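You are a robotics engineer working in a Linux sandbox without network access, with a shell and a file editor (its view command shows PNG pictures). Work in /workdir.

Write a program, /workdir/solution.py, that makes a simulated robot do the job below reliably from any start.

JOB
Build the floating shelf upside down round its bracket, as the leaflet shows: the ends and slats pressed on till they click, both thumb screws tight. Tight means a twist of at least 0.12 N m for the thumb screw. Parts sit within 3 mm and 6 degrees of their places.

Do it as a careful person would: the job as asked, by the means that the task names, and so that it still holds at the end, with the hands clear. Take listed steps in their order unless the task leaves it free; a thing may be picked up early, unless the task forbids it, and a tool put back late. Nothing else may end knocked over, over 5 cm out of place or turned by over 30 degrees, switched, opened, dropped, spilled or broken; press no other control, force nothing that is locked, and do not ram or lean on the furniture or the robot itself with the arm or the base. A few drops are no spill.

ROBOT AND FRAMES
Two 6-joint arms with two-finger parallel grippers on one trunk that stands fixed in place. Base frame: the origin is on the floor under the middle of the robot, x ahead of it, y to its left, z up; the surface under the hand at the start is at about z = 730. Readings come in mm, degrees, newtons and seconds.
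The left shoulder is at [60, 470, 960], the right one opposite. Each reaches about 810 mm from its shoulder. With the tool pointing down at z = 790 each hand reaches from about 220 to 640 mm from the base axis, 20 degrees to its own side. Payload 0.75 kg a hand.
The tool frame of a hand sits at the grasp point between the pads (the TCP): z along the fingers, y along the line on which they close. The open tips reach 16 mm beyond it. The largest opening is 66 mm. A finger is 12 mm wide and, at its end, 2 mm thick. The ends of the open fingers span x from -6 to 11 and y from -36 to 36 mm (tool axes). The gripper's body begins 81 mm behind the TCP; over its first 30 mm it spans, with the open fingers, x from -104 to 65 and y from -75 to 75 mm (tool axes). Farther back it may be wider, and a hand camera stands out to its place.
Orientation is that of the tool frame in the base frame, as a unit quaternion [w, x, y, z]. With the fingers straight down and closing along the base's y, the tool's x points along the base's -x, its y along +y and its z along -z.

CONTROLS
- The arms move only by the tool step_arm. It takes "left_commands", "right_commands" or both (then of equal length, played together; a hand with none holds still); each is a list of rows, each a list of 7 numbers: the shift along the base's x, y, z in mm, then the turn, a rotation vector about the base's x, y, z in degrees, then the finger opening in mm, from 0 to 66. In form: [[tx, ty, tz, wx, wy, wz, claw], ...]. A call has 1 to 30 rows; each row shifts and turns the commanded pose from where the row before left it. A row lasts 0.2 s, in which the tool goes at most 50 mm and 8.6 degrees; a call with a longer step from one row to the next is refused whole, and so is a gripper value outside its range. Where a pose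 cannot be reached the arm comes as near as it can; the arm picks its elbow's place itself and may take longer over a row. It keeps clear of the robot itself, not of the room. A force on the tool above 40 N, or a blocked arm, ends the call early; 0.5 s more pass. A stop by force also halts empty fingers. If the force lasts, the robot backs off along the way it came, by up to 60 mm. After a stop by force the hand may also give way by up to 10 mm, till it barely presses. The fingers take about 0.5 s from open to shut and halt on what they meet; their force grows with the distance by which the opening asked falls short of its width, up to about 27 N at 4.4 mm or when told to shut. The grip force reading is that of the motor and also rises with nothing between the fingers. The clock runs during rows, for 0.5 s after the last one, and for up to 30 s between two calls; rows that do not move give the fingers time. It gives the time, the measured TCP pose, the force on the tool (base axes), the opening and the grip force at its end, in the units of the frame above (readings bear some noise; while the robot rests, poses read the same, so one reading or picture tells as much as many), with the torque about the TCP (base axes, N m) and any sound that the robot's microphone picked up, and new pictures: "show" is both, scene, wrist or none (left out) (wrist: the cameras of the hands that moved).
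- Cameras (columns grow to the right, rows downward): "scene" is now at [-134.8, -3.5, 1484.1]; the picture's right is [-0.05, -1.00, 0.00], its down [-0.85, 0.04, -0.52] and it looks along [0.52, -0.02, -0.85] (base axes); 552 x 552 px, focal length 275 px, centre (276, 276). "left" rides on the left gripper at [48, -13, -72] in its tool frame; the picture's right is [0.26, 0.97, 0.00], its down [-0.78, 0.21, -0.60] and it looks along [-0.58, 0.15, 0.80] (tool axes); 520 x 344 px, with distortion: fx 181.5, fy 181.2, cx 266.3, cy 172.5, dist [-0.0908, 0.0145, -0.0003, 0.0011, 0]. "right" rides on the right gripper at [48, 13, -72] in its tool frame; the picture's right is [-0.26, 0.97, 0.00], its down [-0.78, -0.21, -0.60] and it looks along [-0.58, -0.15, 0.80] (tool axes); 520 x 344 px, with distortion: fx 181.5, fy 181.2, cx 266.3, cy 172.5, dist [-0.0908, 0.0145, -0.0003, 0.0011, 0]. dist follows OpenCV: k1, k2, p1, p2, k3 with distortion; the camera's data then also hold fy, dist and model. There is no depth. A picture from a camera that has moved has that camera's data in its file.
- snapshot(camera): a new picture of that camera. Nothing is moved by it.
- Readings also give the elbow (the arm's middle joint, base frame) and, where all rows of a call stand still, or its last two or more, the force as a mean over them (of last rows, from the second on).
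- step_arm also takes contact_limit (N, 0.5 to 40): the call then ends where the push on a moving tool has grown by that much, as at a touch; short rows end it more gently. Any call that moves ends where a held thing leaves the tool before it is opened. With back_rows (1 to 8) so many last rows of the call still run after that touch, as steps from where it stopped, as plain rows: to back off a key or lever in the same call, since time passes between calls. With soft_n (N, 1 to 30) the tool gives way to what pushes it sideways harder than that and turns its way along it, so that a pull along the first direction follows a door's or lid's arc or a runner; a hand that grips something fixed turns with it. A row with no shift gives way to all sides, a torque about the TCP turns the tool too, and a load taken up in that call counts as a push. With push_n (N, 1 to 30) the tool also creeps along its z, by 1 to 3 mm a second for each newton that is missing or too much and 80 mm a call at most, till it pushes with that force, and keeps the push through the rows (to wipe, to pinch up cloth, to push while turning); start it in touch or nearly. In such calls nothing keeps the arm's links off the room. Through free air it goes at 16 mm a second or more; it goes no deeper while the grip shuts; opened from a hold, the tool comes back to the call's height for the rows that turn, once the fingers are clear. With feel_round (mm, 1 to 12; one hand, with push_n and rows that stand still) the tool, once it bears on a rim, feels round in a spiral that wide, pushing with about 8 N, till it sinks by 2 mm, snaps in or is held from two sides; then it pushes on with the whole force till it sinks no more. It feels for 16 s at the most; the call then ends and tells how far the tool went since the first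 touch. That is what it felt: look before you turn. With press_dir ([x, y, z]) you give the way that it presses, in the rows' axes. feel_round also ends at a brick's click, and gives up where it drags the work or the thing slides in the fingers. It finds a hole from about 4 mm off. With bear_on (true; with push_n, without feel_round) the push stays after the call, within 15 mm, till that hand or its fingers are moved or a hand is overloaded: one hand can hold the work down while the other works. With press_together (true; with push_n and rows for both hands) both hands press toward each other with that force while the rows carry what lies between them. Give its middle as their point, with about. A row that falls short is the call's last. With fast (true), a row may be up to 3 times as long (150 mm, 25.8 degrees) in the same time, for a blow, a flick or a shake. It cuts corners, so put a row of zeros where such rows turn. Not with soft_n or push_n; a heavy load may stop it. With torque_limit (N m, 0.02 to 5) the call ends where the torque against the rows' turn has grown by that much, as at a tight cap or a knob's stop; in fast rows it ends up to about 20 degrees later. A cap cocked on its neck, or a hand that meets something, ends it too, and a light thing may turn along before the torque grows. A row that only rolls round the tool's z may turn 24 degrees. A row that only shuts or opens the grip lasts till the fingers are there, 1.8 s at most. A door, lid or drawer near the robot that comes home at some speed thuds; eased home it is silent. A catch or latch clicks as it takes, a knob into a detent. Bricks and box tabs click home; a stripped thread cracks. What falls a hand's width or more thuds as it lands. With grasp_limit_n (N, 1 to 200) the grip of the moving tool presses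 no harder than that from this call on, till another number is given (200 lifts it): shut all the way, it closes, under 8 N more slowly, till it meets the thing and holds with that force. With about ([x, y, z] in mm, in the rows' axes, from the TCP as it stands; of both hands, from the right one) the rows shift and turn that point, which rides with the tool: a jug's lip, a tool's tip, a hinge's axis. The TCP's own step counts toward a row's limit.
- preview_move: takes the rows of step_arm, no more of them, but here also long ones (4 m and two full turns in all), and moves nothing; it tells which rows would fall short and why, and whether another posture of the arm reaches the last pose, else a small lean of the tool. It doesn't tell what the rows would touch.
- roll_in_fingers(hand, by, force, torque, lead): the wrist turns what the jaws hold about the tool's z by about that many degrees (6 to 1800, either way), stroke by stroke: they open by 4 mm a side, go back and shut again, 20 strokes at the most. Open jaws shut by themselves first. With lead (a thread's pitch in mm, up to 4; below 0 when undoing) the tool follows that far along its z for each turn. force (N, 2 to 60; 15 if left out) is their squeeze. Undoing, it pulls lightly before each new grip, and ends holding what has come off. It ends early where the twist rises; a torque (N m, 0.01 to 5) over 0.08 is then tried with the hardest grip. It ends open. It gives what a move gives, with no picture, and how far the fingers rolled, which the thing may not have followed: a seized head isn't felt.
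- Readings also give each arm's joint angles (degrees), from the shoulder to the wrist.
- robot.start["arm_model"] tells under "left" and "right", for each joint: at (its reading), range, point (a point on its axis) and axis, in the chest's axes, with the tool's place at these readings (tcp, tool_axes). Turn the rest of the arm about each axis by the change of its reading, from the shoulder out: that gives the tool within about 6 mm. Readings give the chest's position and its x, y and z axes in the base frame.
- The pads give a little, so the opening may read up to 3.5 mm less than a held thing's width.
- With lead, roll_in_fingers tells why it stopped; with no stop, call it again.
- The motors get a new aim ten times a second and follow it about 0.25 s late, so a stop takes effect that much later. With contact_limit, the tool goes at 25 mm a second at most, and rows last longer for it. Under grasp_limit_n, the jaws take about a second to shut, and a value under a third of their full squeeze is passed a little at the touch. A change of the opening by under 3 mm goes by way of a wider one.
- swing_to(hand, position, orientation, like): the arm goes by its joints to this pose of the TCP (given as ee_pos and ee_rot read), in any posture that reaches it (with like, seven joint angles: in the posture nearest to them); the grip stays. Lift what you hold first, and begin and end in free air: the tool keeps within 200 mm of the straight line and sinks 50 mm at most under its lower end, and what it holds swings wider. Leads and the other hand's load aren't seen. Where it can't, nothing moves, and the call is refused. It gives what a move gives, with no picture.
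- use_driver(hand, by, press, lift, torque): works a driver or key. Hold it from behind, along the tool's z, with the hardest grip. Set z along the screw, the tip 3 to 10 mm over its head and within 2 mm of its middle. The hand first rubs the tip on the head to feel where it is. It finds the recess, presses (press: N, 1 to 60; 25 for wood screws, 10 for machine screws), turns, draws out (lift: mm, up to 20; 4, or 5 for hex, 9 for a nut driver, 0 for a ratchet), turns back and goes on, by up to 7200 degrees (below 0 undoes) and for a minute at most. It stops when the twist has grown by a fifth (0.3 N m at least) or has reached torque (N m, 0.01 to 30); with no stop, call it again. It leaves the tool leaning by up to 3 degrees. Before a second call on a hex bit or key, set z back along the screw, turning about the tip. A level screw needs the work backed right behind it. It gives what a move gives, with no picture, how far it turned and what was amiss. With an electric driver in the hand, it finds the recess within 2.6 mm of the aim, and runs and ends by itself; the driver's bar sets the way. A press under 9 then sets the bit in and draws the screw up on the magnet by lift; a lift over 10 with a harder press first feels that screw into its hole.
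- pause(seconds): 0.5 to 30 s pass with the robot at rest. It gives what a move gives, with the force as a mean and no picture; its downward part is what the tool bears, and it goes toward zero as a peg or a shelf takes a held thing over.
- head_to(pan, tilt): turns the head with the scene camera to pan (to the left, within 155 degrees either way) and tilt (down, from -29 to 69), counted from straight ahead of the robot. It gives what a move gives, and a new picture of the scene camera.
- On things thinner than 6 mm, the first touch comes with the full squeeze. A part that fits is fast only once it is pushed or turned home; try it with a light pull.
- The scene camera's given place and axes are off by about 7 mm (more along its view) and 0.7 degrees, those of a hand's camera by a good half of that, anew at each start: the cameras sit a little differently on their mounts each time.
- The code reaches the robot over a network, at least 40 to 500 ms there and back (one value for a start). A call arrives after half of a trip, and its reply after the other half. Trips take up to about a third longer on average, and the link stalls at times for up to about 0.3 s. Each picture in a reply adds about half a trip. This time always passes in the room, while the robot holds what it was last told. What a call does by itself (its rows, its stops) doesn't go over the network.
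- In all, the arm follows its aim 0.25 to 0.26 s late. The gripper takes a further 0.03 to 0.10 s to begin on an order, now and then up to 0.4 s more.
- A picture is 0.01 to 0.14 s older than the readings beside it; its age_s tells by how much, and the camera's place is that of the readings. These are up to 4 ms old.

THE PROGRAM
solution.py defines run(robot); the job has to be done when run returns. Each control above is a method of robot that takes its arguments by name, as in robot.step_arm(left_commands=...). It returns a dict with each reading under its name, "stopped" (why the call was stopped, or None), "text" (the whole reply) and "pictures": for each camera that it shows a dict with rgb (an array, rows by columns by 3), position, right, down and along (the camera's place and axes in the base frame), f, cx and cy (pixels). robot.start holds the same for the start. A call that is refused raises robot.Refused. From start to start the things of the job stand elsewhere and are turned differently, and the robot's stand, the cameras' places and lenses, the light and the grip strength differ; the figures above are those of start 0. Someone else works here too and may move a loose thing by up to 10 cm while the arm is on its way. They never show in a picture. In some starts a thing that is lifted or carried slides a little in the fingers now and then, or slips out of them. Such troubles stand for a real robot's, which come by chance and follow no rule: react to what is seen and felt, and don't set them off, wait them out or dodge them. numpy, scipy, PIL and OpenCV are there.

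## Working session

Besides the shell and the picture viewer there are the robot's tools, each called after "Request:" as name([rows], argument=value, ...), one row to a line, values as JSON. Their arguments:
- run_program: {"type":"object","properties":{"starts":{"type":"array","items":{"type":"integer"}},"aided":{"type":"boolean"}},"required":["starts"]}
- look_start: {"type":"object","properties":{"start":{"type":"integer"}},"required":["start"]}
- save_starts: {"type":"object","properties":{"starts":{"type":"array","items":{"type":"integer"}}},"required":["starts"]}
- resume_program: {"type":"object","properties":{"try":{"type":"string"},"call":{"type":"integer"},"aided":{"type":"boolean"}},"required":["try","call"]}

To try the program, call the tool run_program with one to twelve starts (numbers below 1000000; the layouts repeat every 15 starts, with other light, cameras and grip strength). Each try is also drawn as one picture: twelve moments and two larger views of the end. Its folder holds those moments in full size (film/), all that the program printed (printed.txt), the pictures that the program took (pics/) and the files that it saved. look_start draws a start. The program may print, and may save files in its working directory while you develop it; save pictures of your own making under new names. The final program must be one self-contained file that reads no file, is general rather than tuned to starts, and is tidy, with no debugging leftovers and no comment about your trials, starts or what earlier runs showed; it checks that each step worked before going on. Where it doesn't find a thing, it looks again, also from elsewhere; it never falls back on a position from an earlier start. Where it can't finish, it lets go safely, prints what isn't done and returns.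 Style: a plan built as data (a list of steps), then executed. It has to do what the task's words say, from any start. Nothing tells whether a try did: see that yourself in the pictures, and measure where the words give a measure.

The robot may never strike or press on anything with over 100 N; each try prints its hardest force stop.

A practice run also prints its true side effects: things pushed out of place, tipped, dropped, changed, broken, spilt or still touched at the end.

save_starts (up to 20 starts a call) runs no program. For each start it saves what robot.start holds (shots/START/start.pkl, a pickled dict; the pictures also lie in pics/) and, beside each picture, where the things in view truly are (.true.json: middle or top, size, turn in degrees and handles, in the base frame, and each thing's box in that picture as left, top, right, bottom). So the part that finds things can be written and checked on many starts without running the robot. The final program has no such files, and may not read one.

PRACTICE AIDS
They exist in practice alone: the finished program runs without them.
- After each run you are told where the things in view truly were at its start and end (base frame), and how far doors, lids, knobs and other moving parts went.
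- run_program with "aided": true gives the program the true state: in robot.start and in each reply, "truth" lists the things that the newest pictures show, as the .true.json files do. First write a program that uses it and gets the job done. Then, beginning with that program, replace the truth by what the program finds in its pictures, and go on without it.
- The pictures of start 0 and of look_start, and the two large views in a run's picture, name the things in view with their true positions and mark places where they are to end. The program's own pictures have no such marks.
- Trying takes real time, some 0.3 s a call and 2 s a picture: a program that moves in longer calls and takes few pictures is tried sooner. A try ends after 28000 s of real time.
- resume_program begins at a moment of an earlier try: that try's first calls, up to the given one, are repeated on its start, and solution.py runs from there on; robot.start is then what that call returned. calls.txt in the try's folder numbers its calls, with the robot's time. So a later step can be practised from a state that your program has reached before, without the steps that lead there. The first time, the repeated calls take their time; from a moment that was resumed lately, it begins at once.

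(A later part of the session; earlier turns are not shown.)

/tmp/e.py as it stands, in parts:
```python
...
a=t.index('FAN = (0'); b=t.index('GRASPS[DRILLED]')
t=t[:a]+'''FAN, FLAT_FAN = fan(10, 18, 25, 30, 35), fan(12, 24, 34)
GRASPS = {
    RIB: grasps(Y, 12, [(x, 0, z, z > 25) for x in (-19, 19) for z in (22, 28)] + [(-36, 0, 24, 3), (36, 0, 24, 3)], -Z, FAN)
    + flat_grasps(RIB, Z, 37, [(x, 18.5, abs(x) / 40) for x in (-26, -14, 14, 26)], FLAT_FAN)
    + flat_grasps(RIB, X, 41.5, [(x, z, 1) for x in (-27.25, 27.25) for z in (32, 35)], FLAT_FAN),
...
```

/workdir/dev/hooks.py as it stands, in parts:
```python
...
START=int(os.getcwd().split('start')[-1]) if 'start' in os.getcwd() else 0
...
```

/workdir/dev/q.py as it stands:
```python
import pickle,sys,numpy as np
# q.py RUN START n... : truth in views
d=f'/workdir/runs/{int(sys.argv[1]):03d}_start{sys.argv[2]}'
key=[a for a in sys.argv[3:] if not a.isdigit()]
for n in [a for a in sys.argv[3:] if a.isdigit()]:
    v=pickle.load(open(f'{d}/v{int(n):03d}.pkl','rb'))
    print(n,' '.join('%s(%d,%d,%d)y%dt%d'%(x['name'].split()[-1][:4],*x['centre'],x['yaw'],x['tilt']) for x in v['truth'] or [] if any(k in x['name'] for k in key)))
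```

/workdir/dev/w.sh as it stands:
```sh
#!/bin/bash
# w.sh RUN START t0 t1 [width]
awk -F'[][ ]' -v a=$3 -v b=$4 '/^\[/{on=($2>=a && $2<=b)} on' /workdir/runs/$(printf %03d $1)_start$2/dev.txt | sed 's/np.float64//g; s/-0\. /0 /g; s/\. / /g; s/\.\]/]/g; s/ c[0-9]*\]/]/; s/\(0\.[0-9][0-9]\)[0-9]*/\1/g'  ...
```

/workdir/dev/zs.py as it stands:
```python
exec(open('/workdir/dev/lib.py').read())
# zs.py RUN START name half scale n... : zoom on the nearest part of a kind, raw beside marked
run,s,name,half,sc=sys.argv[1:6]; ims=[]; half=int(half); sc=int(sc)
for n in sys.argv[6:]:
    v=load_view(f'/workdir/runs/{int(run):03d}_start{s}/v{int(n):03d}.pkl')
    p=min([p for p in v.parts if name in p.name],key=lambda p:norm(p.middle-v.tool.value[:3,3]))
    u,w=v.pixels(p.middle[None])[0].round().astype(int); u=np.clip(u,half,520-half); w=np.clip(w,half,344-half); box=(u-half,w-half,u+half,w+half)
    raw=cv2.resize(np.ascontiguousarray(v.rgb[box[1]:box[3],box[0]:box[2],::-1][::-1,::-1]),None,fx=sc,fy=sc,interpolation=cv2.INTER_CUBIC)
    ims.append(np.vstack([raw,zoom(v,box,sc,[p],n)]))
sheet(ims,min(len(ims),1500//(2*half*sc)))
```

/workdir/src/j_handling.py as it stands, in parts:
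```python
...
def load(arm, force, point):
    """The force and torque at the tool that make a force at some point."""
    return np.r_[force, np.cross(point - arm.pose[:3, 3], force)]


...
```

```bash
cd /workdir; for s in 44 32 38 37; do echo "=== $s"; grep -E "STEP|TROUBLE|LEG" runs/041_start$s/dev.txt | cut -c1-170; done
```

```text
=== 44
[0 c0] STEP find the board and the panel
[41 c31] STEP find the parts
[129 c71] STEP stand the thumb screws safely
[129 c71] LEG thumb screw 2.21 left Stop [-1. 0. 38. -169. 45. 22.] [579.08 234.74 743.] 118.84
[175 c104] STEP slide the panel within reach of both hands
[175 c104] LEG end 2.05 left Stop [27. 0. 27. -0. -170. -0.] [467.29 246.01 739.] 28.84
[226 c129] LEG thumb screw 2.96 left Stop [1. -0. 38. 43. 160. -6.] [580.3 294.73 743.] -61.16
[301 c180] STEP set the right rib in its groove
[301 c180] LEG rib 15.39 right Passing [24. 0. 31. -0. -170. -0.] [317.81 -23.02 739.] -91.16
[380 c222] LEG rib 0.53 right Stop [16. 0. 32. 180. 0. 0.] [439.07 -117.07 744.] 177.67
[423 c253] STEP set the middle rib in its groove
[423 c253] LEG rib 3.17 left Stop [-27. 0. 29. 174. 0. 47.] [441.74 -57.24 744.] -2.14
[472 c285] STEP set the left rib in its groove
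[472 c285] LEG rib 1.15 left Stop [25. 0. 30. -0. -162. -0.] [443.29 2.84 744.] 177.74
[517 c316] STEP set the spar across the ribs
[517 c316] LEG spar 3.32 left Stop [31. 0. 29. 176. 0. -39.] [441.91 -58.42 749.] 87.28
[574 c357] STEP press the right end on
[574 c357] LEG end 5.08 left Stop [27. 0. 27. -0. -170. -0.] [316.84 -71.01 739.] 88.84
[617 c382] LEG end 0.60 right Stop [26. 0. 28. 0. 180. 0.] [435.69 -222.46 749.] -2.68
[664 c416] STEP press the left end on
[664 c416] LEG end 0.60 left Stop [-26. 0. 28. 180. 0. 0.] [450.73 103.64 749.] -2.22
[707 c448] STEP slide the bracket through the spar
[707 c448] LEG bracket 2.01 right Stop [-48. -25. 26. -122. -122. -11.] [439.36 -59.8 749.3] -2.52
[767 c498] STEP press the plain slat on
[767 c498] LEG plain slat 2.00 right Stop [-6. 0. 17. 178. 0. 28.] [472.35 -60.8 781.] 87.55
[837 c547] STEP press the drilled slat on
[837 c547] LEG drilled slat 1.32 right Stop [5. 0. 18. -0. -170. -0.] [416.09 -56.86 781.] -93.45
[903 c591] STEP put the right thumb screw in
[903 c591] LEG thumb screw 6.05 left Stop [5. -1. 37. -158. 21. 70.] [412.49 -166.72 787.] 117.92
[926 c605] TROUBLE put the right thumb screw in the fingers missed the thumb screw 
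[937 c613] STEP put the right thumb screw in
[937 c613] LEG thumb screw 6.19 left Stop [-5. 1. 37. 17. 131. -8.] [410.71 -167.4 787.] -63.37
[955 c626] TROUBLE put the right thumb screw in the fingers missed the thumb screw 
[967 c634] STEP put the right thumb screw in
[967 c634] LEG thumb screw 6.63 left Stop [4. -4. 37. -138. 57. 62.] [410.95 -167.26 787.] 146.75
[1007 c665] STEP tighten the right thumb screw
[1130 c740] STEP put the left thumb screw in
[1130 c740] LEG thumb screw 1.93 left Stop [-1. 0. 38. -169. 45. 22.] [418.48 48.22 787.] 117.84
[1154 c754] TROUBLE put the left thumb screw in the fingers missed the thumb screw 
[1166 c762] STEP put the left thumb screw in
[1166 c762] LEG thumb screw 2.19 left Stop [1. -0. 38. 43. 160. -6.] [419.51 48.04 787.] -2.46
[1208 c794] STEP tighten the left thumb screw
=== 32
[0 c0] STEP find the board and the panel
[51 c31] STEP find the parts
[170 c76] STEP slide the panel within reach of both hands
[170 c76] LEG thumb screw 3.82 left Stop [1. -0. 38. 43. 160. -6.] [616.3 362.63 743.] -61.21
[263 c124] STEP set the right rib in its groove
[263 c124] LEG rib 4.79 left Stop [22. 0. 32. 0. 180. 0.] [352.84 13.13 739.] 88.79
[324 c150] LEG rib 0.71 right Stop [-24. 0. 31. 179. 0. 16.] [470.93 -81.94 744.] -0.90
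[387 c184] STEP set the middle rib in its groove
[387 c184] LEG rib 3.53 left Stop [-28. 0. 28. 172. 0. 54.] [472.06 -21.17 744.] -0.60
[448 c216] STEP set the left rib in its groove
[448 c216] LEG rib 1.51 left Stop [26. 0. 30. -0. -155. -0.] [472.48 39.8 744.] 179.80
[504 c247] STEP set the spar across the ribs
[504 c247] LEG spar 4.31 left Stop [31. 0. 29. 176. 0. -39.] [472.99 -20.28 749.] 89.82
[574 c287] STEP press the right end on
[574 c287] LEG end 4.93 left Stop [-26. 0. 28. 180. 0. 0.] [352.84 13.13 739.] -91.21
[634 c313] LEG end 0.64 right Stop [27. 0. 27. -0. -170. -0.] [471.45 -183.83 749.] 179.53
[696 c346] STEP press the left end on
[696 c346] LEG bracket 7.42 right Stop [-48. -24. 27. 127. 127. 0.] [359.88 -32.03 739.] -1.21
[721 c357] TROUBLE press the left end on the right arm was stopped: stopped in row 9 (right hand): the held thing left the tool; the commanded pose is now the measured on
[735 c365] STEP find the parts
[749 c371] STEP press the left end on
[749 c371] LEG end 0.63 left Stop [26. 0. 28. 0. 180. 0.] [473.54 141.83 749.] -179.73
[776 c385] TROUBLE press the left end on the left arm was stopped: stopped in row 11 (left hand): the held thing left the tool; the commanded pose is now the measured one
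[790 c393] STEP find the parts
[807 c400] STEP press the left end on
[807 c400] LEG end 0.63 left Stop [-26. 0. 28. 180. 0. 0.] [474.53 141.44 749.] 0.12
[830 c412] TROUBLE press the left end on the left arm was stopped: stopped in row 9 (left hand): the held thing left the tool; the commanded pose is now the measured one 
[845 c420] STEP find the parts
[861 c427] STEP press the left end on
[861 c427] LEG end 1.19 left Stop [22. 0. 29. 178. 0. -28.] [474.18 142.25 749.] 179.92
[915 c457] STEP slide the bracket through the spar
[915 c457] LEG bracket 2.30 right Stop [-48. -20. 28. -118. 118. 19.] [468.3 -20.19 749.3] 0.01
[995 c511] STEP press the plain slat on
[995 c511] LEG plain slat 4.60 right Stop [-36. 0. 17. 178. 0. 28.] [500.69 -21.62 781.] 90.12
[1084 c560] STEP press the drilled slat on
[1084 c560] LEG drilled slat 2.48 right Stop [6. 0. 17. -0. -162. -0.] [445.05 -20.24 781.] -89.58
[1172 c611] STEP put the right thumb screw in
[1172 c611] LEG thumb screw 6.97 left Stop [-5. 1. 37. 17. 131. -8.] [450.39 -128.61 787.] -29.27
[1201 c625] TROUBLE put the right thumb screw in the fingers missed the thumb screw 
[1215 c633] STEP put the right thumb screw in
[1215 c633] LEG thumb screw 7.06 left Stop [1. -5. 39. -113. 87. 50.] [449.58 -128.2 787.] -150.02
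[1267 c664] STEP tighten the right thumb screw
[1422 c740] STEP put the left thumb screw in
[1422 c740] LEG thumb screw 2.57 left Stop [1. 1. 41. -64. 153. 8.] [445.52 91.15 787.] -89.87
[1475 c772] STEP tighten the left thumb screw
=== 38
[0 c0] STEP find the board and the panel
[55 c31] STEP find the parts
[194 c79] STEP stand the thumb screws safely
[194 c79] LEG thumb screw 5.80 left Stop [-1. -1. 40. -40. 147. 10.] [637.23 191.7 743.] -30.79
[255 c108] TROUBLE stand the thumb screws safely the thumb screw did not find its hole 
[269 c117] TROUBLE2 the left arm does not reach 
[284 c123] STEP slide the panel within reach of both hands
[284 c123] LEG thumb screw 6.27 left Stop [-1. 1. 40. 77. 134. -19.] [636.4 131.71 743.] 29.21
[383 c172] STEP find the parts
[550 c238] STEP set the right rib in its groove
[550 c238] LEG rib 5.05 left Stop [24. 0. 31. -0. -170. -0.] [410.56 -0.18 739.] 179.21
[623 c263] LEG rib 0.95 right Stop [24. 0. 31. -0. -170. -0.] [497.23 -256.45 744.] -0.72
[690 c297] TROUBLE set the right rib in its groove the rib rides on the rim of its groove 
[706 c305] STEP set the right rib in its groove
[706 c305] LEG rib 0.53 right Stop [-22. 0. 32. 180. 0. 0.] [498.04 -255.01 744.] -0.63
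[758 c336] STEP set the middle rib in its groove
[758 c336] LEG rib 5.15 left Stop [-17. 0. 32. 0. 170. 0.] [410.78 15.82 739.] -0.79
[829 c363] LEG rib 1.16 right Stop [-24. 0. 31. 179. 0. 16.] [497.28 -196.7 744.] -1.19
[888 c395] STEP set the left rib in its groove
[888 c395] LEG rib 5.18 left Stop [-16. 0. 32. 0. 180. 0.] [332.56 144.91 739.] 89.21
[955 c423] LEG rib 2.03 right Stop [-26. 0. 30. 176. 0. 39.] [497.32 -136.01 744.] -0.94
[1024 c457] STEP set the spar across the ribs
[1024 c457] LEG spar 5.44 right Stop [-93. 0. 25. 174. 0. 47.] [495.5 -196.4 749.] 88.77
[1097 c495] STEP press the right end on
[1097 c495] LEG end 4.59 left Stop [27. 0. 27. -0. -170. -0.] [411. 31.82 739.] 44.21
[1183 c523] LEG end 1.01 right Stop [-27. 0. 27. 179. 0. 16.] [493.69 -360.77 749.] 179.15
[1248 c556] STEP press the left end on
[1248 c556] LEG bracket 5.81 right Stop [-48. 16. 27. 127. 127. 0.] [383.97 -186.83 739.] -0.79
[1292 c582] LEG end 3.10 left Stop [-31. 0. 24. 172. 0. 54.] [497.87 -32.17 749.] -0.38
[1346 c612] STEP slide the bracket through the spar
[1346 c612] LEG bracket 1.98 right Stop [-48. 25. 26. 122. -122. 11.] [492.05 -196.58 749.3] -0.64
[1450 c679] STEP press the plain slat on
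[1450 c679] LEG plain slat 1.05 right Stop [-4. 0. 18. 180. 0. 0.] [524.44 -197.74 781.] 88.91
[1534 c720] STEP press the drilled slat on
[1534 c720] LEG drilled slat 8.11 right Stop [28. 0. 19. 179. 0. -16.] [473.48 -195.49 781.] -90.25
[1630 c769] STEP put the right thumb screw in
[1630 c769] LEG thumb screw 9.91 left Stop [1. 3. 40. 120. 92. -41.] [472.55 -85.56 773.] 30.13
[1668 c784] TROUBLE put the right thumb screw in the fingers missed the thumb screw 
[1683 c792] STEP put the right thumb screw in
[1683 c792] LEG thumb screw 9.72 left Stop [1. 3. 38. 120. 92. -41.] [474.07 -86.75 773.] 59.75
[1746 c830] LEG thumb screw 1.05 right Stop [1. -1. 38. 64. 153. -8.] [472.64 -303.76 787.] -0.32
[1806 c863] STEP tighten the right thumb screw
[1971 c938] STEP put the left thumb screw in
[1971 c938] TROUBLE put the left thumb screw in no hand can bring the thumb screw to its place 
[1983 c943] STEP put the left thumb screw in
[1983 c943] TROUBLE put the left thumb screw in no hand can bring the thumb screw to its place 
[1989 c947] STEP put the left thumb screw in
[1989 c947] TROUBLE put the left thumb screw in no hand can bring the thumb screw to its place 
[1995 c951] STEP put the left thumb screw in
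[1995 c951] TROUBLE put the left thumb screw in no hand can bring the thumb screw to its place 
[2000 c955] STEP put the left thumb screw in
[2000 c955] TROUBLE put the left thumb screw in no hand can bring the thumb screw to its place 
[2006 c959] STEP put the left thumb screw in
[2006 c959] TROUBLE put the left thumb screw in no hand can bring the thumb screw to its place 
=== 37
[0 c0] STEP find the board and the panel
[46 c31] STEP find the parts
[198 c92] STEP stand the thumb screws safely
[198 c92] LEG thumb screw 35.02 left Stop [-4. 0. 38. 180. -0. 0.] [622.89 255.6 743.] -0.63
[264 c128] TROUBLE stand the thumb screws safely the thumb screw did not find its hole 
[295 c148] STEP stand the thumb screws safely
[295 c148] LEG thumb screw 33.64 left Stop [-4. 0. 38. 180. -0. 0.] [622.89 255.6 743.] -0.63
[356 c189] TROUBLE stand the thumb screws safely the thumb screw is not seen in its place 
[367 c194] STEP find the parts
[395 c206] STEP slide the panel within reach of both hands
[395 c206] LEG bracket 4.66 right Stop [-48. -16. 27. 127. -127. 0.] [371.39 -60.65 739.] -0.63
[470 c249] STEP set the right rib in its groove
[470 c249] LEG rib 4.61 left Stop [-24. 0. 31. 179. 0. 16.] [363.7 -32.56 739.] -90.63
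[543 c276] LEG rib 0.61 right Stop [22. 0. 32. 0. 180. 0.] [486.69 -116.1 744.] 178.14
[599 c309] STEP set the middle rib in its groove
[599 c309] LEG rib 5.67 left Stop [25. 0. 30. -0. -162. -0.] [363.35 -64.56 739.] 89.37
[650 c337] LEG rib 1.00 right Stop [-24. 0. 31. 179. 0. 16.] [488.1 -56.06 744.] -2.10
[708 c371] STEP set the left rib in its groove
[708 c371] LEG rib 2.07 left Stop [27. 0. 29. -0. -150. -0.] [490.48 4.43 744.] 178.08
[764 c403] STEP set the spar across the ribs
[764 c403] LEG spar 4.71 left Stop [-92. 0. 26. 176. 0. 39.] [488.99 -54.73 749.] -91.80
[830 c444] STEP press the right end on
[830 c444] LEG end 5.19 left Stop [28. 0. 26. -0. -162. -0.] [363.35 -64.56 739.] 89.37
[891 c471] LEG end 0.60 right Stop [-26. 0. 28. 180. 0. 0.] [483.9 -219.04 749.] -1.89
[948 c505] STEP press the left end on
[948 c505] LEG end 0.66 left Stop [-27. 0. 27. 179. 0. 16.] [495.28 106.67 749.] -2.32
[998 c537] STEP slide the bracket through the spar
[998 c537] LEG bracket 2.02 right Stop [-48. -25. 26. -122. -122. -11.] [484.09 -56.41 749.3] -1.93
[1065 c585] STEP press the plain slat on
[1065 c585] LEG plain slat 2.73 right Stop [6. 0. 17. -0. -162. -0.] [516.92 -57.51 781.] -91.86
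[1142 c632] STEP press the drilled slat on
[1142 c632] LEG drilled slat 1.57 right Stop [5. 0. 18. -0. -170. -0.] [461.68 -53.53 781.] -91.81
[1208 c673] STEP put the right thumb screw in
[1208 c673] LEG thumb screw 5.99 left Stop [-1. 0. 38. -169. 45. 22.] [466.91 56.84 773.] 148.83
[1254 c701] TROUBLE put the right thumb screw in the thumb screw did not find its hole 
[1278 c719] TROUBLE2 the thumb screw is not where it was 
[1289 c725] STEP find the parts
[1319 c739] STEP put the right thumb screw in
[1319 c739] LEG thumb screw 7.34 left Stop [1. 0. 38. -22. 164. 3.] [467.01 56.99 773.] -61.35
[1344 c752] TROUBLE put the right thumb screw in the left arm was stopped: stopped in row 13 (left hand): the held thing left the tool; the commanded pose is now the meas
[1352 c757] STEP find the parts
[1402 c777] STEP put the right thumb screw in
[1402 c777] TROUBLE put the right thumb screw in no hand can bring the thumb screw to its place 
[1419 c782] STEP put the right thumb screw in
[1419 c782] TROUBLE put the right thumb screw in no hand can bring the thumb screw to its place 
[1432 c786] STEP put the right thumb screw in
[1432 c786] TROUBLE put the right thumb screw in no hand can bring the thumb screw to its place 
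[1444 c790] STEP put the right thumb screw in
[1444 c790] TROUBLE put the right thumb screw in no hand can bring the thumb screw to its place 
```

```bash
cd /workdir; sed -n 600,608p runs/041_start44/calls.txt | cut -c1-260; dev/w.sh 41 44 903 927 220; python - <<'E'
import pickle,glob
for s in (44,32,38):
    CL=pickle.load(open(f'/workdir/runs/041_start{s}/cl.pkl','rb'))
    print(s,len(CL))
E
```

```text
600 918.4 s step_arm
601 919.6 s step_arm
602 920.7 s step_arm
603 921.8 s step_arm
604 923.0 s step_arm
605 925.1 s step_arm
606 926.3 s step_arm
607 927.5 s step_arm
608 928.4 s step_arm
[903]  look 182 r 0.3s [0.1 -0.2 -0.2 0 0 -0.1] P0.60/186 B0.57/301 panel:0.60/186[0.2 -0.1 0 0 0 -0.1] E[1.5 -7.9 0] t0.0/0
[903]  look 183 r 0.3s [0 -0.1 0 0 0 -0] P0.60/187 B0.57/303 panel:0.60/187[-1.2 -0.2 0 0 0 0.3] E[1.5 -8 0] t0.0/0
[903] STEP put the right thumb screw in
[903] LEG thumb screw 6.05 left Stop [5 -1 37 -158 21 70] [412.49 -166.72 787] 117.92
[911]  look 184 l 0.1s [0 -0.1 -0.4 0 0 0] P0.60/35 B0.67/158 thumb screw:0.69/23[-0.3 -0.8 -1.1 1.1 -0.4 -1.4] E[11 -9.7 0.4] t2.0/0
[914]  look 185 l 0.2s [0.2 0.5 0.2 -0.1 0 -0.2] P0.57/102 B0.55/181 thumb screw:0.67/36[-0.4 0.7 -0.1 0 0 -0] E[10.6 -10.3 0.4] t2.0/0
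[916]  look 186 l 0.2s [0.2 -0.1 0.2 -0.1 -0.1 -0.1] P0.58/95 B0.67/127 thumb screw:0.68/38[-0.4 -0.1 0.1 0.1 0 -0] E[10.9 -10.6 0.5] t2.1/0
[920] at thumb screw [-1.29 -0.34 -0.22 -0.12 0.04 0.43]
[926] TROUBLE put the right thumb screw in the fingers missed the thumb screw 
44 600
32 600
38 600
```

```bash
cd /workdir; grep -h -E " (stroke|finish) " runs/04[01]_start*/dev.txt | awk '{print $NF}' | sort -n | uniq -c | awk '{printf "%s:%s ",$2,$1}'; echo; dev/w.sh 41 44 937 956 220;  dev/w.sh 41 44 1130 1155 220; dev/w.sh 41 32 1172 1202 220; dev/w.sh 41 38 1630 1669 220; sed -n 752,758p runs/041_start44/calls.txt; sed -n 662,666p runs/041_start44/calls.txt
```

```text
20.10:1 20.40:2 20.70:7 20.80:3 20.90:14 21.00:21 21.10:28 21.20:29 21.30:32 21.40:18 21.50:6 21.60:3 21.80:1 
[937] STEP put the right thumb screw in
[937] LEG thumb screw 6.19 left Stop [-5 1 37 17 131 -8] [410.71 -167.4 787] -63.37
[940]  look 187 l 0.1s [0.2 -0.2 -0.1 0 0.1 0.1] P0.97/4 B0.67/129 thumb screw:0.79/22[0.3 0.2 0 1.4 -0.5 -0.1] E[11 -10.1 0.6] t1.8/0
[944]  look 188 l 0.1s [0.5 0.2 0 -0.1 -0.1 -0.2] P0.66/63 B0.60/170 thumb screw:0.58/49[-0.7 0.3 0.3 0 -0.1 0] E[10.9 -9.3 0.8] t1.9/0
[946]  look 189 l 0.2s [0.5 0 -0.2 -0.1 0 -0] P0.65/67 B0.62/195 thumb screw:0.60/48[-1.2 0.5 0.1 -0.1 -0.1 -0] E[10.7 -8 0.9] t2.0/0
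[950] at thumb screw [0.95 0.15 -0.1 -0.12 -0.06 0.12]
[955] TROUBLE put the right thumb screw in the fingers missed the thumb screw 
[1130] STEP put the left thumb screw in
[1130] LEG thumb screw 1.93 left Stop [-1 0 38 -169 45 22] [418.48 48.22 787] 117.84
[1139]  look 220 l 0.1s [0.6 -0.4 0.1 0.1 0 0.1] P0.63/29 B0.75/172 thumb screw:0.65/24[1.2 1.1 0.1 -1.1 0.5 1.1] E[8.1 -10.1 0.6] t1.6/0
[1142]  look 221 l 0.1s [0.1 -0.5 0.1 0 0 -0] P0.57/78 B0.54/223 thumb screw:0.68/33[-0.3 -0.3 0 0.1 0.1 -0] E[8.5 -10.2 0.7] t1.7/0
[1144]  look 222 l 0.1s [-0.1 -0.1 0 0 0 -0] P0.62/12 B0.63/174 thumb screw:0.64/42[-0.4 -0.5 0.1 0.1 0 -0] E[9.1 -10.3 0.7] t1.7/0
[1148] at thumb screw [-0.63 0.62 -0.79 -0.43 -0.04 0.14]
[1154] TROUBLE put the left thumb screw in the fingers missed the thumb screw 
[1172]  look 177 r 0.3s [-0.1 -0.1 -0.6 0 0 -0.1] P0.66/188 B0.79/226 panel:0.66/188[-0.3 -0.1 0 0 0 -0] E[-12.8 7.9 0] t0.0/0
[1172]  look 178 r 0.3s [-0.1 0 -0.3 0 -0.1 -0] P0.63/184 B0.79/224 panel:0.63/184[-1.3 -1 0 0 0 0.7] E[-13 7.8 0] t0.0/0
[1172] STEP put the right thumb screw in
[1172] LEG thumb screw 6.97 left Stop [-5 1 37 17 131 -8] [450.39 -128.61 787] -29.27
[1181]  look 179 l 0.1s [0 1 -0.3 -0.1 0 0.1] P0.00/0 B0.67/124 thumb screw:0.70/28[-0.8 0.9 0.2 1.7 -0.5 -0.2] E[-3.5 7.1 1.3] t1.9/0
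[1185]  look 180 l 0.1s [1.4 0.8 -0.9 0.1 0.1 -0.2] P0.75/56 B0.60/203 thumb screw:0.82/41[0.4 0.2 0.2 0 0 -0.1] E[-3.2 6.8 1.5] t1.9/0
[1188]  look 181 l 0.2s [0.5 0.7 0.2 0 0 -0] P0.70/62 B0.64/207 thumb screw:0.85/44[-0.4 0.3 -0.1 0 -0.1 0] E[-3.1 7.3 1.4] t1.9/0
[1193] at thumb screw [0.05 -0.39 1.28 0.31 -0.12 -0.1]
[1201] TROUBLE put the right thumb screw in the fingers missed the thumb screw 
[1630]  look 234 r 0.2s [0 -0.3 -0.3 0 0 -0.1] P0.67/188 B0.72/253 panel:0.67/188[-0.4 -0.4 0 0 0 0.1] E[9.9 -11.2 0] t0.0/0
[1630]  look 235 r 0.2s [-0.1 -0.2 -0.2 0 -0.1 -0] P0.66/188 B0.72/249 panel:0.66/188[-1 -0.6 0 0 0 0.7] E[9.8 -11.5 0] t0.0/0
[1630] STEP put the right thumb screw in
[1630] LEG thumb screw 9.91 left Stop [1 3 40 120 92 -41] [472.55 -85.56 773] 30.13
[1644]  look 236 l 0.1s [0.9 -0.9 0.9 -0.2 -0.1 0.1] P0.83/135 B0.71/235 thumb screw:0.63/19[-0.6 1.2 0.9 0 0 -0.6] E[16.6 -13.3 -2.3] t1.0/0
[1651]  look 237 l 0.1s [-0.3 0.6 -1.1 0 0 0] P0.76/61 B0.49/219 thumb screw:0.91/26[-1.3 -1.8 0.3 0.1 -0.1 -0.1] E[16.4 -15.6 -2] t1.0/0
[1654]  look 238 l 0.1s [0.1 -0.1 -0.1 -0.1 0 -0] P0.81/67 B0.47/176 thumb screw:0.77/29[-0.1 -0.9 0.2 0 0 -0] E[16.7 -16.4 -1.8] t0.9/0
[1660] at thumb screw [-0.13 -0.22 -0.03 0.13 0.14 -0.12]
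[1668] TROUBLE put the right thumb screw in the fingers missed the thumb screw 
752 1150.0 s step_arm
753 1151.3 s step_arm
754 1153.5 s step_arm
755 1154.7 s step_arm
756 1155.8 s step_arm
757 1156.8 s step_arm
758 1158.9 s step_arm
662 1004.0 s step_arm
663 1006.1 s step_arm
664 1007.3 s step_arm
665 1007.4 s snapshot
666 1007.8 s snapshot
```

```bash
cd /workdir; dev/w.sh 41 38 194 385 210
```

```text
[194]  look 28 l 0.1s [-1.1 -0.2 -0.5 -0.1 0.1 0.2] P0.66/55 B0.43/210 
[194] screw [654.78 167.68 766] [((0.71), 4), ((0.7), 3), ((0.69), 6), ((0.69), 5), ((0.69), 6), ((0.68), 2)]
[194] STEP stand the thumb screws safely
[194] LEG thumb screw 5.80 left Stop [-1 -1 40 -40 147 10] [637.23 191.7 743] -30.79
[201]  look 29 l 0.2s [-0.6 -0.9 -0.2 -0.1 0 0] P0.00/0 B0.46/176 thumb screw:0.82/22[1 -0.2 -0.1 -0.3 0.1 -0.3] E[13.9 -11.9 -0.1] t4.4/6
[204]  look 30 l 0.2s [-1.1 -0.2 0.6 0 -0.2 0.1] P0.89/77 B0.40/193 thumb screw:0.93/31[0.6 0.6 0.1 -0.1 0 0.1] E[14.7 -12.4 -0.1] t4.5/6
[207]  look 31 l 0.2s [-0.2 -0.2 0.1 -0.1 0 0] P0.83/65 B0.34/200 thumb screw:0.88/37[0.3 0.7 0 -0.1 0 0] E[15.4 -12.6 -0.1] t4.5/6
[213] at thumb screw [0.43 -0.02 0.1 0.35 0.18 -0.07]
[217]  look 32 l 0.2s [-0.9 -0.2 -1 0 0.1 -0] P0.89/221 B0.33/215 thumb screw:0.49/42[0.4 0.3 0.5 -0.1 -0.2 -0] E[14.9 -12.1 -0.2] t4.8/6
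[221]  look 33 l 0.1s [0 -1 -0.1 0.1 0 -0.1] P0.90/48 B0.24/224 thumb screw:0.58/44[-0.1 0.3 0.1 -0.2 0.3 0] E[13.2 -11.4 -0] t0.7/5
[224]  look 34 l 0.2s [0 -0.5 -0.3 0 0 0] P0.91/16 B0.24/247 thumb screw:0.59/44[0 0.1 0 -0.2 0.1 -0] E[13.5 -11.3 0.4] t0.5/6
[227]  look 35 l 0.2s [-0.1 -0.4 -0.4 0.1 0 -0] P0.98/4 B0.23/256 thumb screw:0.61/43[0 -0.1 0 -0.2 0.2 0] E[12.6 -11.6 1.1] t0.3/6
[229] hover [0 0 3] [-0.63 0.21 3.59]
[232]  bear [0 0] 1.50 [-0.4 -0.2 1.7 0 -0.1 0.1] t(451,-75,754)y1t0 t(623,204,779)y-42t5
[234]  bear [0.4 -0.69] 1.50 [0 0.2 1.2 0.1 0 0.2] t(451,-75,754)y1t0 t(623,204,779)y-42t5
[236]  bear [0.94 -1.17] 1.50 [0.2 -0.9 1 -0.1 0.1 0.4] t(451,-75,754)y1t0 t(623,203,779)y-42t5
[239]  bear [1.56 -1.56] 1.50 [2.1 -0.6 1 0.3 -0.2 0.2] t(451,-75,754)y1t0 t(625,202,779)y-42t5
[241]  bear [2.05 -2.05] 1.50 [1.7 -1.8 1 0 0 -0.1] t(451,-75,754)y1t0 t(624,201,779)y-43t4
[244]  bear [2.76 -2.31] 1.50 [2.3 -1.8 0.9 0.1 0.1 0.4] t(451,-75,754)y1t0 t(625,201,779)y-43t5
[247]  bear [3.48 -2.53] 1.50 [3.1 -2.5 0.6 0.1 0.1 0.4] t(451,-75,754)y1t0 t(625,200,779)y-43t6
[250]  bear [4.21 -2.7] 1.50 [4.3 -3 0 0.1 0 0.3] t(451,-75,754)y1t0 t(627,199,778)y-45t13
[253]  bear [2.45 -2.06] 1.50 [2.7 -4.7 -1.5 -0.1 0.1 0] t(451,-75,754)y1t0 t(626,198,778)y-49t24
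[255]  bear [0.94 -1.17] 1.50 [2.3 -3.6 -1.6 0.2 -0.1 -0.1] t(451,-75,754)y1t0 t(626,199,778)y-49t25
[255] TROUBLE stand the thumb screws safely the thumb screw did not find its hole 
[263]  look 36 l 0.1s [0.1 -0.5 -0.6 0.1 0 -0] P0.91/22 B0.26/211 thumb screw:0.46/46[1 0.6 1.3 3.2 -5 -0.2] E[9.9 -11.9 0] t5.9/25
[266]  look 37 l 0.2s [-0.9 -0.3 0.3 -0.1 0.1 0.2] P0.86/188 B0.47/220 thumb screw:0.44/46[0 -0.2 -0.1 0.1 -0.3 0.1] E[13 -9.9 1.2] t3.9/15
[269]  look 38 l 0.2s [-0.1 0.2 0.1 0.1 -0.1 -0] P0.85/149 B0.36/226 thumb screw:0.53/47[1.4 0.7 0.5 2.3 -3.7 -0] E[13.1 -10.4 1.3] t1.0/14
[269] TROUBLE2 the left arm does not reach 
[284] STEP slide the panel within reach of both hands
[284] targets [10.1 10.5 10.9 11.5 12.1 12.6 13.1 13.9 15 inf inf inf inf inf inf inf inf inf inf]
[284] LEG thumb screw 6.27 left Stop [-1 1 40 77 134 -19] [636.4 131.71 743] 29.21
[295]  look 39 l 0.1s [-0.9 0.9 0.2 -0.2 -0.3 0.1] P0.90/377 B0.63/178 thumb screw:0.86/27[0 -1.7 0.1 -0.3 -0.3 -0.2] E[11.5 -11.5 -0] t7.4/0
[301]  look 40 l 0.1s [-1.3 0 -0.7 0.2 0.1 -0] P0.79/436 B0.62/168 thumb screw:0.72/38[0.7 -0.1 0 0.1 0.1 -0.1] E[12.2 -11.6 -0] t7.3/0
[304]  look 41 l 0.2s [0.3 0 0.3 0 0.1 -0.1] P0.80/421 B0.62/107 thumb screw:0.63/46[0.3 0 0 0 0.1 -0.1] E[12.6 -11.6 -0] t7.3/0
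[310] at thumb screw [-1.21 1.52 -0.26 -0.07 -0.08 0.2]
[314]  look 42 l 0.1s [-0.4 0.3 -0.3 0 0 -0] P0.77/361 B0.61/97 thumb screw:0.89/42[0.5 1 0.4 5.5 1.7 -0.1] E[12.9 -11.9 -0.5] t3.7/3
[319]  look 43 l 0.2s [-0.5 0.2 1 -0.1 0 -0.1] P0.89/397 B0.23/225 thumb screw:0.85/43[0.1 0.1 0 0.2 -0.2 0] E[16 -12.6 -1.6] t0.5/2 ABS:thum1
[322]  look 44 l 0.2s [-0.3 0 0.1 0 0 0] P0.89/343 B0.24/237 thumb screw:0.83/42[0 0 0 0.1 0 0] E[16.8 -13 -0.6] t0.4/1 ABS:thum2
[324]  look 45 l 0.2s [-0.1 0.1 0 0 -0.1 -0] P0.85/317 B0.23/234 thumb screw:0.82/42[0 0 0 0 0 0] E[16.5 -12.9 -1.2] t0.3/1 ABS:thum3
[327] hover [0 0 3] [1.1 -1.98 3.32]
[329]  bear [0 0] 1.50 [0.3 -0.9 1.1 0.3 -0.1 0.1] t(620,146,780)y32t1 t(696,157,745)y-97t180
[331]  bear [0.4 -0.69] 1.50 [-1 -2 -4.4 0.2 0.1 0.1] t(618,146,775)y32t1 t(696,157,745)y-97t180
[333]  look 46 l 0.1s [-0.5 0.2 0 -0.1 0 -0.1] P0.86/230 B0.23/230 thumb screw:0.78/37[-0.3 0 0 0.1 0.4 -0] E[17.3 -13.6 -1] t0.6/1 ABS:thum4
[339]  bear (0, 0) 1 [-0.1 -0.6 -19.5 -0.1 0 0.1] t(619,146,759)y32t2 t(696,157,745)y-97t180
[346]  look 47 l 0.1s [-0.5 -0.1 0.1 0 0 0.1] P0.88/282 B0.31/227  ABS:thum1 ABS:thum5
[346]  look 48 l 0.2s [-0.1 0.1 -0.2 0 0 -0.1] P0.90/282 B0.29/230 thumb screw:0.80/28[0.1 0 -4.7 0.1 1 -0] E[17.7 -14.1 -3.2] t1.0/0 ABS:thum6
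[346] FINAL thumb screw [0.09 -0.01 -4.68 0.07 1.01 -0] high -4.49 ((0.79), 28)
[356]  look 49 r 0.2s [0.1 -0.2 -0.4 0.2 0.2 0] P0.83/381 B0.39/105 panel:0.83/381[0.3 2.9 0 0 0 -0.1] E[12.6 -8.8 0] t0.0/0 ABS:thum6
[361]  look 50 r 0.1s [0 0 0.4 0.5 0 0.1] P0.81/365 B0.50/309 panel:0.81/365[-0.8 -0.6 0 0 0 -0.2] E[11.9 -9.4 0] t0.0/0 ABS:thum6
[364]  look 51 r 0.1s [0 0.2 0.5 0.2 0 0.1] P0.76/433 B0.53/207 panel:0.76/433[0 0.3 0 0 0 0.2] E[11.9 -9.1 0] t0.0/0 ABS:thum6
[369] at panel [1.78 0.14 -0.7 -0.19 0.18 0.17]
[383]  look 52 r 0.2s [-0.1 -0.8 -0.6 0.4 0.1 0.1] P0.81/427 B0.54/262 panel:0.81/427[-0.8 -0.4 0 0 0 -0.4] E[11 -8.3 0] t0.0/0 ABS:thum6
[383] ABSENT thumb screw
[383] STEP find the parts
```

```bash
cd /workdir; cat dev/mont.py | head -20; python dev/mont.py 41 38 30 33 35 45 2>&1 | tail -1; ls pics | head
```

```text
import sys
from PIL import Image, ImageDraw
# usage: mont.py out cols scale rot files...
out,cols,scale,rot=sys.argv[1],int(sys.argv[2]),float(sys.argv[3]),int(sys.argv[4]); fs=sys.argv[5:]
ims=[]
for f in fs:
    crop=None
    if ':' in f:
        f,c=f.split(':'); crop=tuple(map(int,c.split(',')))
    im=Image.open(f).convert('RGB')
    if crop: im=im.crop(crop)
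    if rot: im=im.rotate(rot,expand=True)
    im=im.resize((int(im.width*scale),int(im.height*scale)),Image.BICUBIC)
    ImageDraw.Draw(im).text((3,3),f.split('/')[-1],fill=(255,255,0))
    ims.append(im)
w=max(i.width for i in ims); h=max(i.height for i in ims)
W=Image.new('RGB',(w*cols,h*((len(ims)+cols-1)//cols)))
for k,i in enumerate(ims): W.paste(i,((k%cols)*w,(k//cols)*h))
W.save(out)
FileNotFoundError: [Errno 2] No such file or directory: '35'
a.png
all.png
b.png
```

```bash
cd /workdir; cat > dev/v.sh <<'E'
#!/bin/bash
# v.sh RUN START cols scale n... : marked views -> pics/a.png
d=/workdir/runs/$(printf %03d $1)_start$2; c=$3; s=$4; shift 4
python /workdir/dev/mont.py /workdir/pics/a.png $c $s 0 $(for n in "$@"; do printf "$d/v%03d.jpg " $n; done)
E
chmod +x dev/v.sh; dev/v.sh 41 38 2 1 30 33 35 45
```

```text
(no output)
```

View /workdir/pics/a.png

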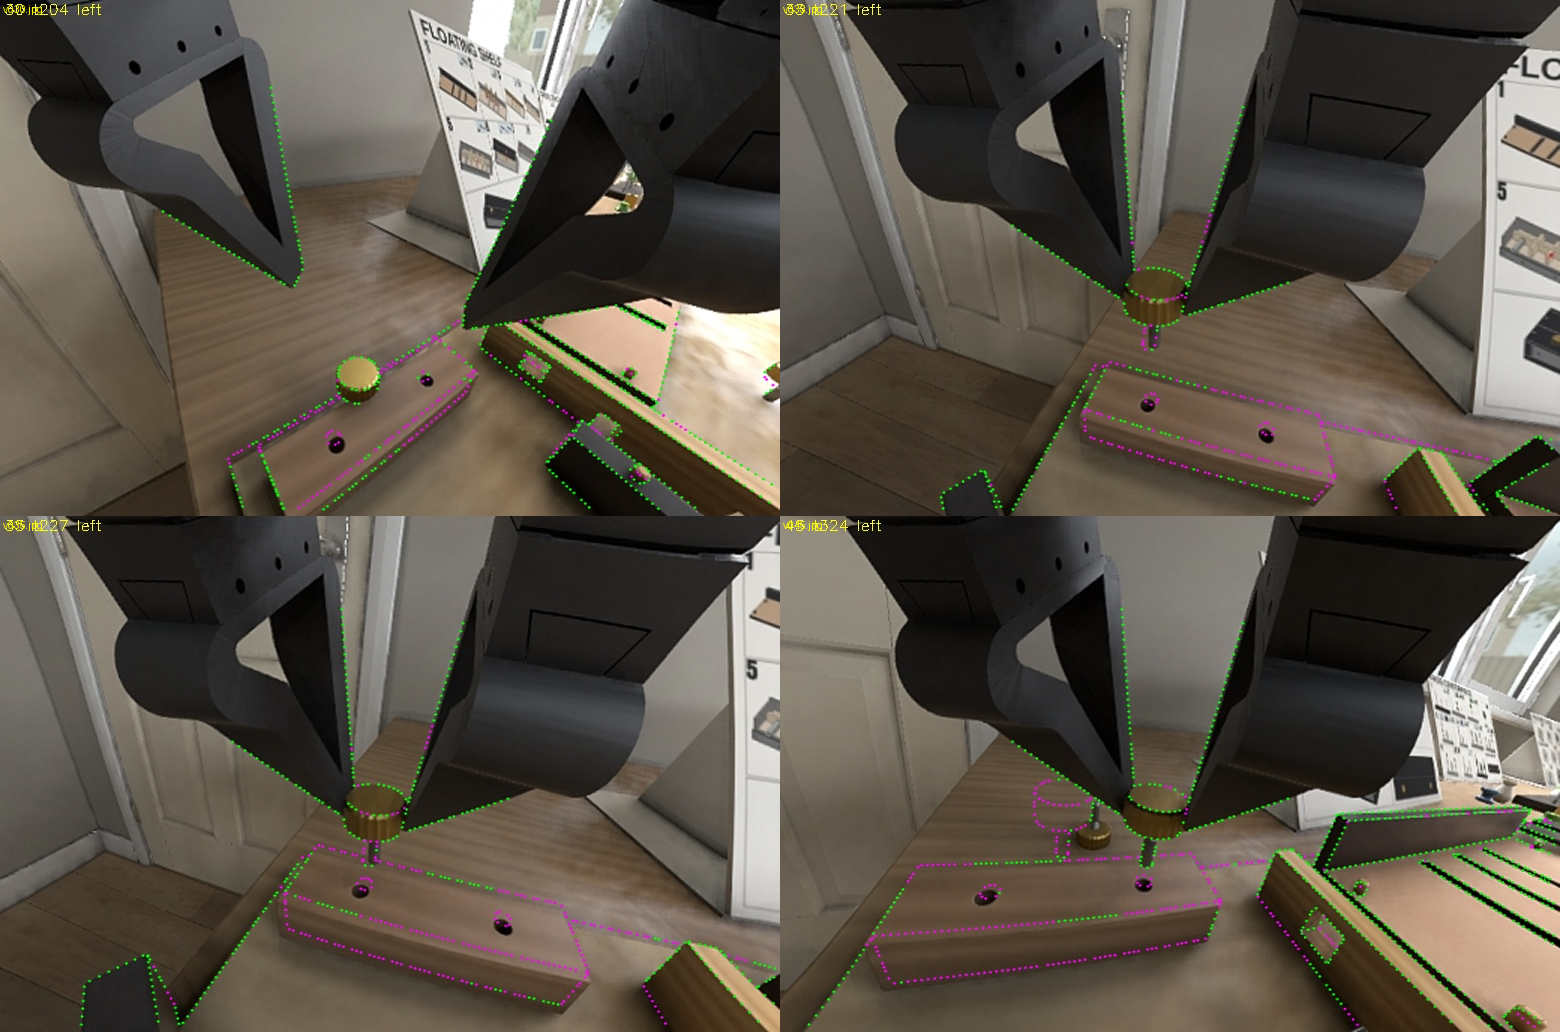

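```bash
cd /workdir; dev/w.sh 41 37 1208 1402 200 | grep -v ' bear (' ; python dev/zs.py 41 37 thumb 45 3 209 210 211 212 213
```

```text
[1208]  look 200 r 0.2s [0.1 0.3 -0.3 -0.1 -0.1 0.1] P0.76/184 B0.65/327 panel:0.76/184[0.1 0.2 0 0 0 -0.1] E[0.7 8.2 0] t0.0/0
[1208] STEP put the right thumb screw in
[1208] LEG thumb screw 5.99 left Stop [-1 0 38 -169 45 22] [466.91 56.84 773] 148.83
[1218]  look 201 l 0.1s [0.1 0.3 0.5 -0.1 0 -0] P0.95/16 B0.12/138 thumb screw:0.54/32[1.3 -1.7 -1.2 -0.7 -0.3 0.5] E[6.1 6.3 -0.6] t7.0/0
[1220]  look 202 l 0.1s [0.1 -0.3 0.2 0 -0.1 -0] P0.00/0 B0.25/131 thumb screw:0.64/38[-0.5 0.6 0 0 0.1 0] E[6.8 6.3 -0.5] t7.0/0
[1223]  look 203 l 0.1s [0.2 -0.3 -0.4 0.1 0 -0.1] P0.00/0 B0.20/146 thumb screw:0.55/41[-0.1 -0.1 0 0 0 0] E[6.9 6.4 -0.5] t7.0/0
[1228] at thumb screw [-0.01 0.38 0.94 -0.14 0.08 -0.31]
[1232]  look 204 l 0.1s [-0.5 0.1 -0.6 0 -0.1 -0.1] P0.00/0 B0.22/126 thumb screw:0.54/43[-0.4 0.1 0.2 0.1 -0.3 0] E[7.2 7.7 0.2] t6.2/1
[1236]  look 205 l 0.2s [-0.1 0 -0.3 -0.2 -0.1 0.2] P0.70/171 B0.49/308 panel:0.70/171[1 0.3 0 0 0 -1] E[1.4 8.2 0] t0.0/0 thumb screw:0.55/45[-0.1 0 0 -0.5 -0.2 -0] E[3.2 6.1 -0.8] t1.1/7
[1239]  look 206 l 0.1s [-0.3 0.4 0 -0.1 -0.2 0.1] P0.71/169 B0.46/292 thumb screw:0.67/43[2.7 -1.8 0.3 -4.1 -6.3 0.1] E[3.2 7.2 -1.5] t7.6/6
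[1241]  look 207 l 0.1s [0.2 0.3 0.3 0 -0.1 0] P0.71/251 B0.43/265 thumb screw:0.61/43[0.1 -0.2 0.1 -0.3 0 -0.1] E[3.6 6.7 -1.1] t0.3/3
[1242] hover [0 0 3] [0.23 1.05 5.67]
[1244]  bear [0 0] 1.50 [0.8 0.3 5.9 0.2 0.3 -0] t(466,50,810)y46t3
[1246]  bear [0.4 -0.69] 1.50 [-0.8 -1.1 3.8 0 -0.1 -0.1] t(465,51,808)y46t3
[1248]  bear [0.94 -1.17] 1.50 [-1 -2.4 0.7 0.2 -0.3 0] t(466,53,804)y46t2
[1250]  bear [1.56 -1.56] 1.50 [-0.3 -1.2 -1.6 0.2 -0.4 -0.2] t(466,51,802)y46t2
[1253]  bear [2.05 -2.05] 1.50 [0.4 -1.2 -2.4 0.2 -0.3 -0.2] t(466,51,802)y46t2
[1254]  look 208 l 0.2s [0 -0.2 0 0.1 0 0.1] P0.84/255 B0.45/258 thumb screw:0.70/38[0 0 0.2 0 -0.2 -0.1] E[3.7 6.6 -0.5] t0.5/2
[1254] TROUBLE put the right thumb screw in the thumb screw did not find its hole 
[1261]  look 209 l 0.2s [-0.1 0 -0.1 0 0 0.1] P0.80/219 B0.46/299 thumb screw:0.69/44[0 -0.2 0 -0.2 -0.1 -0] E[3.5 6.6 -0.4] t0.6/2
[1265]  look 210 l 0.1s [0.6 -0.3 0.3 0 0 -0] P0.00/0 B0.21/88 thumb screw:0.79/44[0 -0.5 -0.1 -0.6 -0.1 0] E[6.2 7.3 -0.7] t6.8/7
[1268]  look 211 l 0.1s [0 0 -0.1 0 0 -0] P0.00/0 B0.07/124 thumb screw:0.78/44[0 -0.1 0 -0.2 -0.1 0] E[6.3 7.9 -1.1] t5.9/6
[1269]  look 212 l 0.1s [0.1 0 0 0 0 0] P0.00/0 B0.06/127 thumb screw:0.76/44[0 0 0 -0.1 -0.1 -0] E[5.6 7.7 -0.8] t7.0/7
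[1278]  look 213 l 0.1s [0 0.1 -0.1 0 0 0] P0.00/0 B0.14/97 thumb screw:0.09/46[0.5 -1 0.1 -0.2 -0.1 0] E[10.8 4.8 6.5] t6.8/63 ABS:thum1
[1278] TROUBLE2 the thumb screw is not where it was 
[1289] STEP find the parts
[1293]  look 214 l 0.1s [-0.9 -0.3 0 -0.1 -0.1 -0.2] P0.79/47 B0.29/123 
[1297]  look 215 l 0.1s [0 0.1 -0.2 0 0 -0] P0.00/0 B0.23/223 
[1302]  look 216 l 0.1s [-1.5 0.4 0 0.1 -0.1 0] P0.68/127 B0.30/288 
[1310]  look 217 l 0.1s [0 -0.1 -0.2 0 0 0] P0.00/0 B0.29/227 
[1314]  look 218 l 0.1s [0.7 -0.7 0 0.1 0.1 0.1] P0.00/0 B0.12/227 
[1319]  look 219 l 0.1s [-0.2 -0.3 0.8 0 -0.1 -0.1] P0.73/104 B0.42/267 
[1319] screw [634.34 305.27 748] [((0.51), 54), ((0.44), 116), ((0.43), 31), ((0.42), 25), ((0.41), 28), ((0.41), 28)]
[1319] STEP put the right thumb screw in
[1319] LEG thumb screw 7.34 left Stop [1 0 38 -22 164 3] [467.01 56.99 773] -61.35
[1328]  look 220 l 0.1s [-0.3 0.3 0.3 0.1 0 -0.2] P0.72/73 B0.19/169 thumb screw:0.66/27[-1 0.5 -0.3 -0.1 0.1 -0] E[1.9 5.3 1.3] t7.0/0
[1330]  look 221 l 0.1s [0.3 -0.5 -0.3 0.1 0 -0] P0.00/0 B0.33/227 thumb screw:0.70/32[0.6 -0.4 0.1 0 0.1 -0.1] E[2.6 5.2 1.3] t7.0/0
[1332]  look 222 l 0.1s [0.3 -0.2 0.1 0 0 -0] P0.00/0 B0.19/243 thumb screw:0.64/40[0.4 0 0.2 0 0 -0] E[3 5.4 1.4] t7.0/0
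[1336] at thumb screw [-0.42 0.16 0.66 -0.11 0.15 -0.14]
[1340]  look 223 l 0.1s [0 -0.6 -0.1 0.1 0 -0] P0.00/0 B0.20/228 thumb screw:0.53/47[0.9 -0.2 0.3 -0.1 -0.3 0] E[3.8 4.1 1.6] t6.9/1
[1344]  >> step_arm stopped in row 13 (left hand): the held thing left the tool; the commanded pose is now the measured one
[1344] TROUBLE put the right thumb screw in the left arm was stopped: stopped in row 13 (left hand): the held thing left the tool; the commanded pose is now the measured one 
[1352] STEP find the parts
[1357]  look 224 l 0.1s [-0.6 -0.1 0.4 -0.1 -0.2 -0] P0.63/108 B0.41/268 
[1361]  look 225 l 0.1s [-0.4 0.1 -0.4 -0.1 -0.3 0.1] P0.80/167 B0.47/316 
[1366]  look 226 l 0.1s [-0.5 0.2 1.2 0 -0.1 0] P0.64/83 B0.53/334 
[1375]  look 227 l 0.1s [-0.6 -0.1 0.6 0 -0.1 -0.1] P0.63/88 B0.39/257 
[1379]  look 228 l 0.1s [-1.2 -0.4 -0.3 0 -0.3 0.1] P0.37/87 B0.26/156 
[1384]  look 229 l 0.1s [0.7 -0.3 0.3 0.1 0.2 0.1] P0.62/57 B0.42/264 
[1384] screw [527.99 162.86 754] [((0.45), 7), ((0.43), 116), ((0.43), 17), ((0.42), 7), ((0.41), 6), ((0.4), 13)]
[1391]  look 230 l 0.1s [-0.3 0.1 -0.5 0 -0.2 0] P0.79/184 B0.46/262 
[1395]  look 231 l 0.1s [-0.4 -0.6 -0.3 0.2 0 0.1] P0.75/67 B0.58/218 
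[1402]  look 232 l 0.1s [0 0.2 0 -0.1 0 0.2] P0.60/156 B0.54/227 
[1402] screw [467.99 55.36 784] [((0.5), 45), ((0.36), 54), ((0.36), 25), ((0.33), 18), ((0.32), 17), ((0.27), 10)]
[1402] STEP put the right thumb screw in
[1402] TROUBLE put the right thumb screw in no hand can bring the thumb screw to its place 
```

```bash
cd /workdir; python dev/q.py 41 37 216 219 227 229 232 screw;  dev/v.sh 41 37 3 0.66 217 218 219 227 228 229
```

```text
216 scre(614,256,758)y-165t0 scre(636,298,747)y102t63
219 scre(614,256,758)y-165t0 scre(636,298,747)y102t63
227 scre(528,146,747)y133t66
229 scre(528,146,747)y133t66
232 scre(528,146,747)y133t66
```

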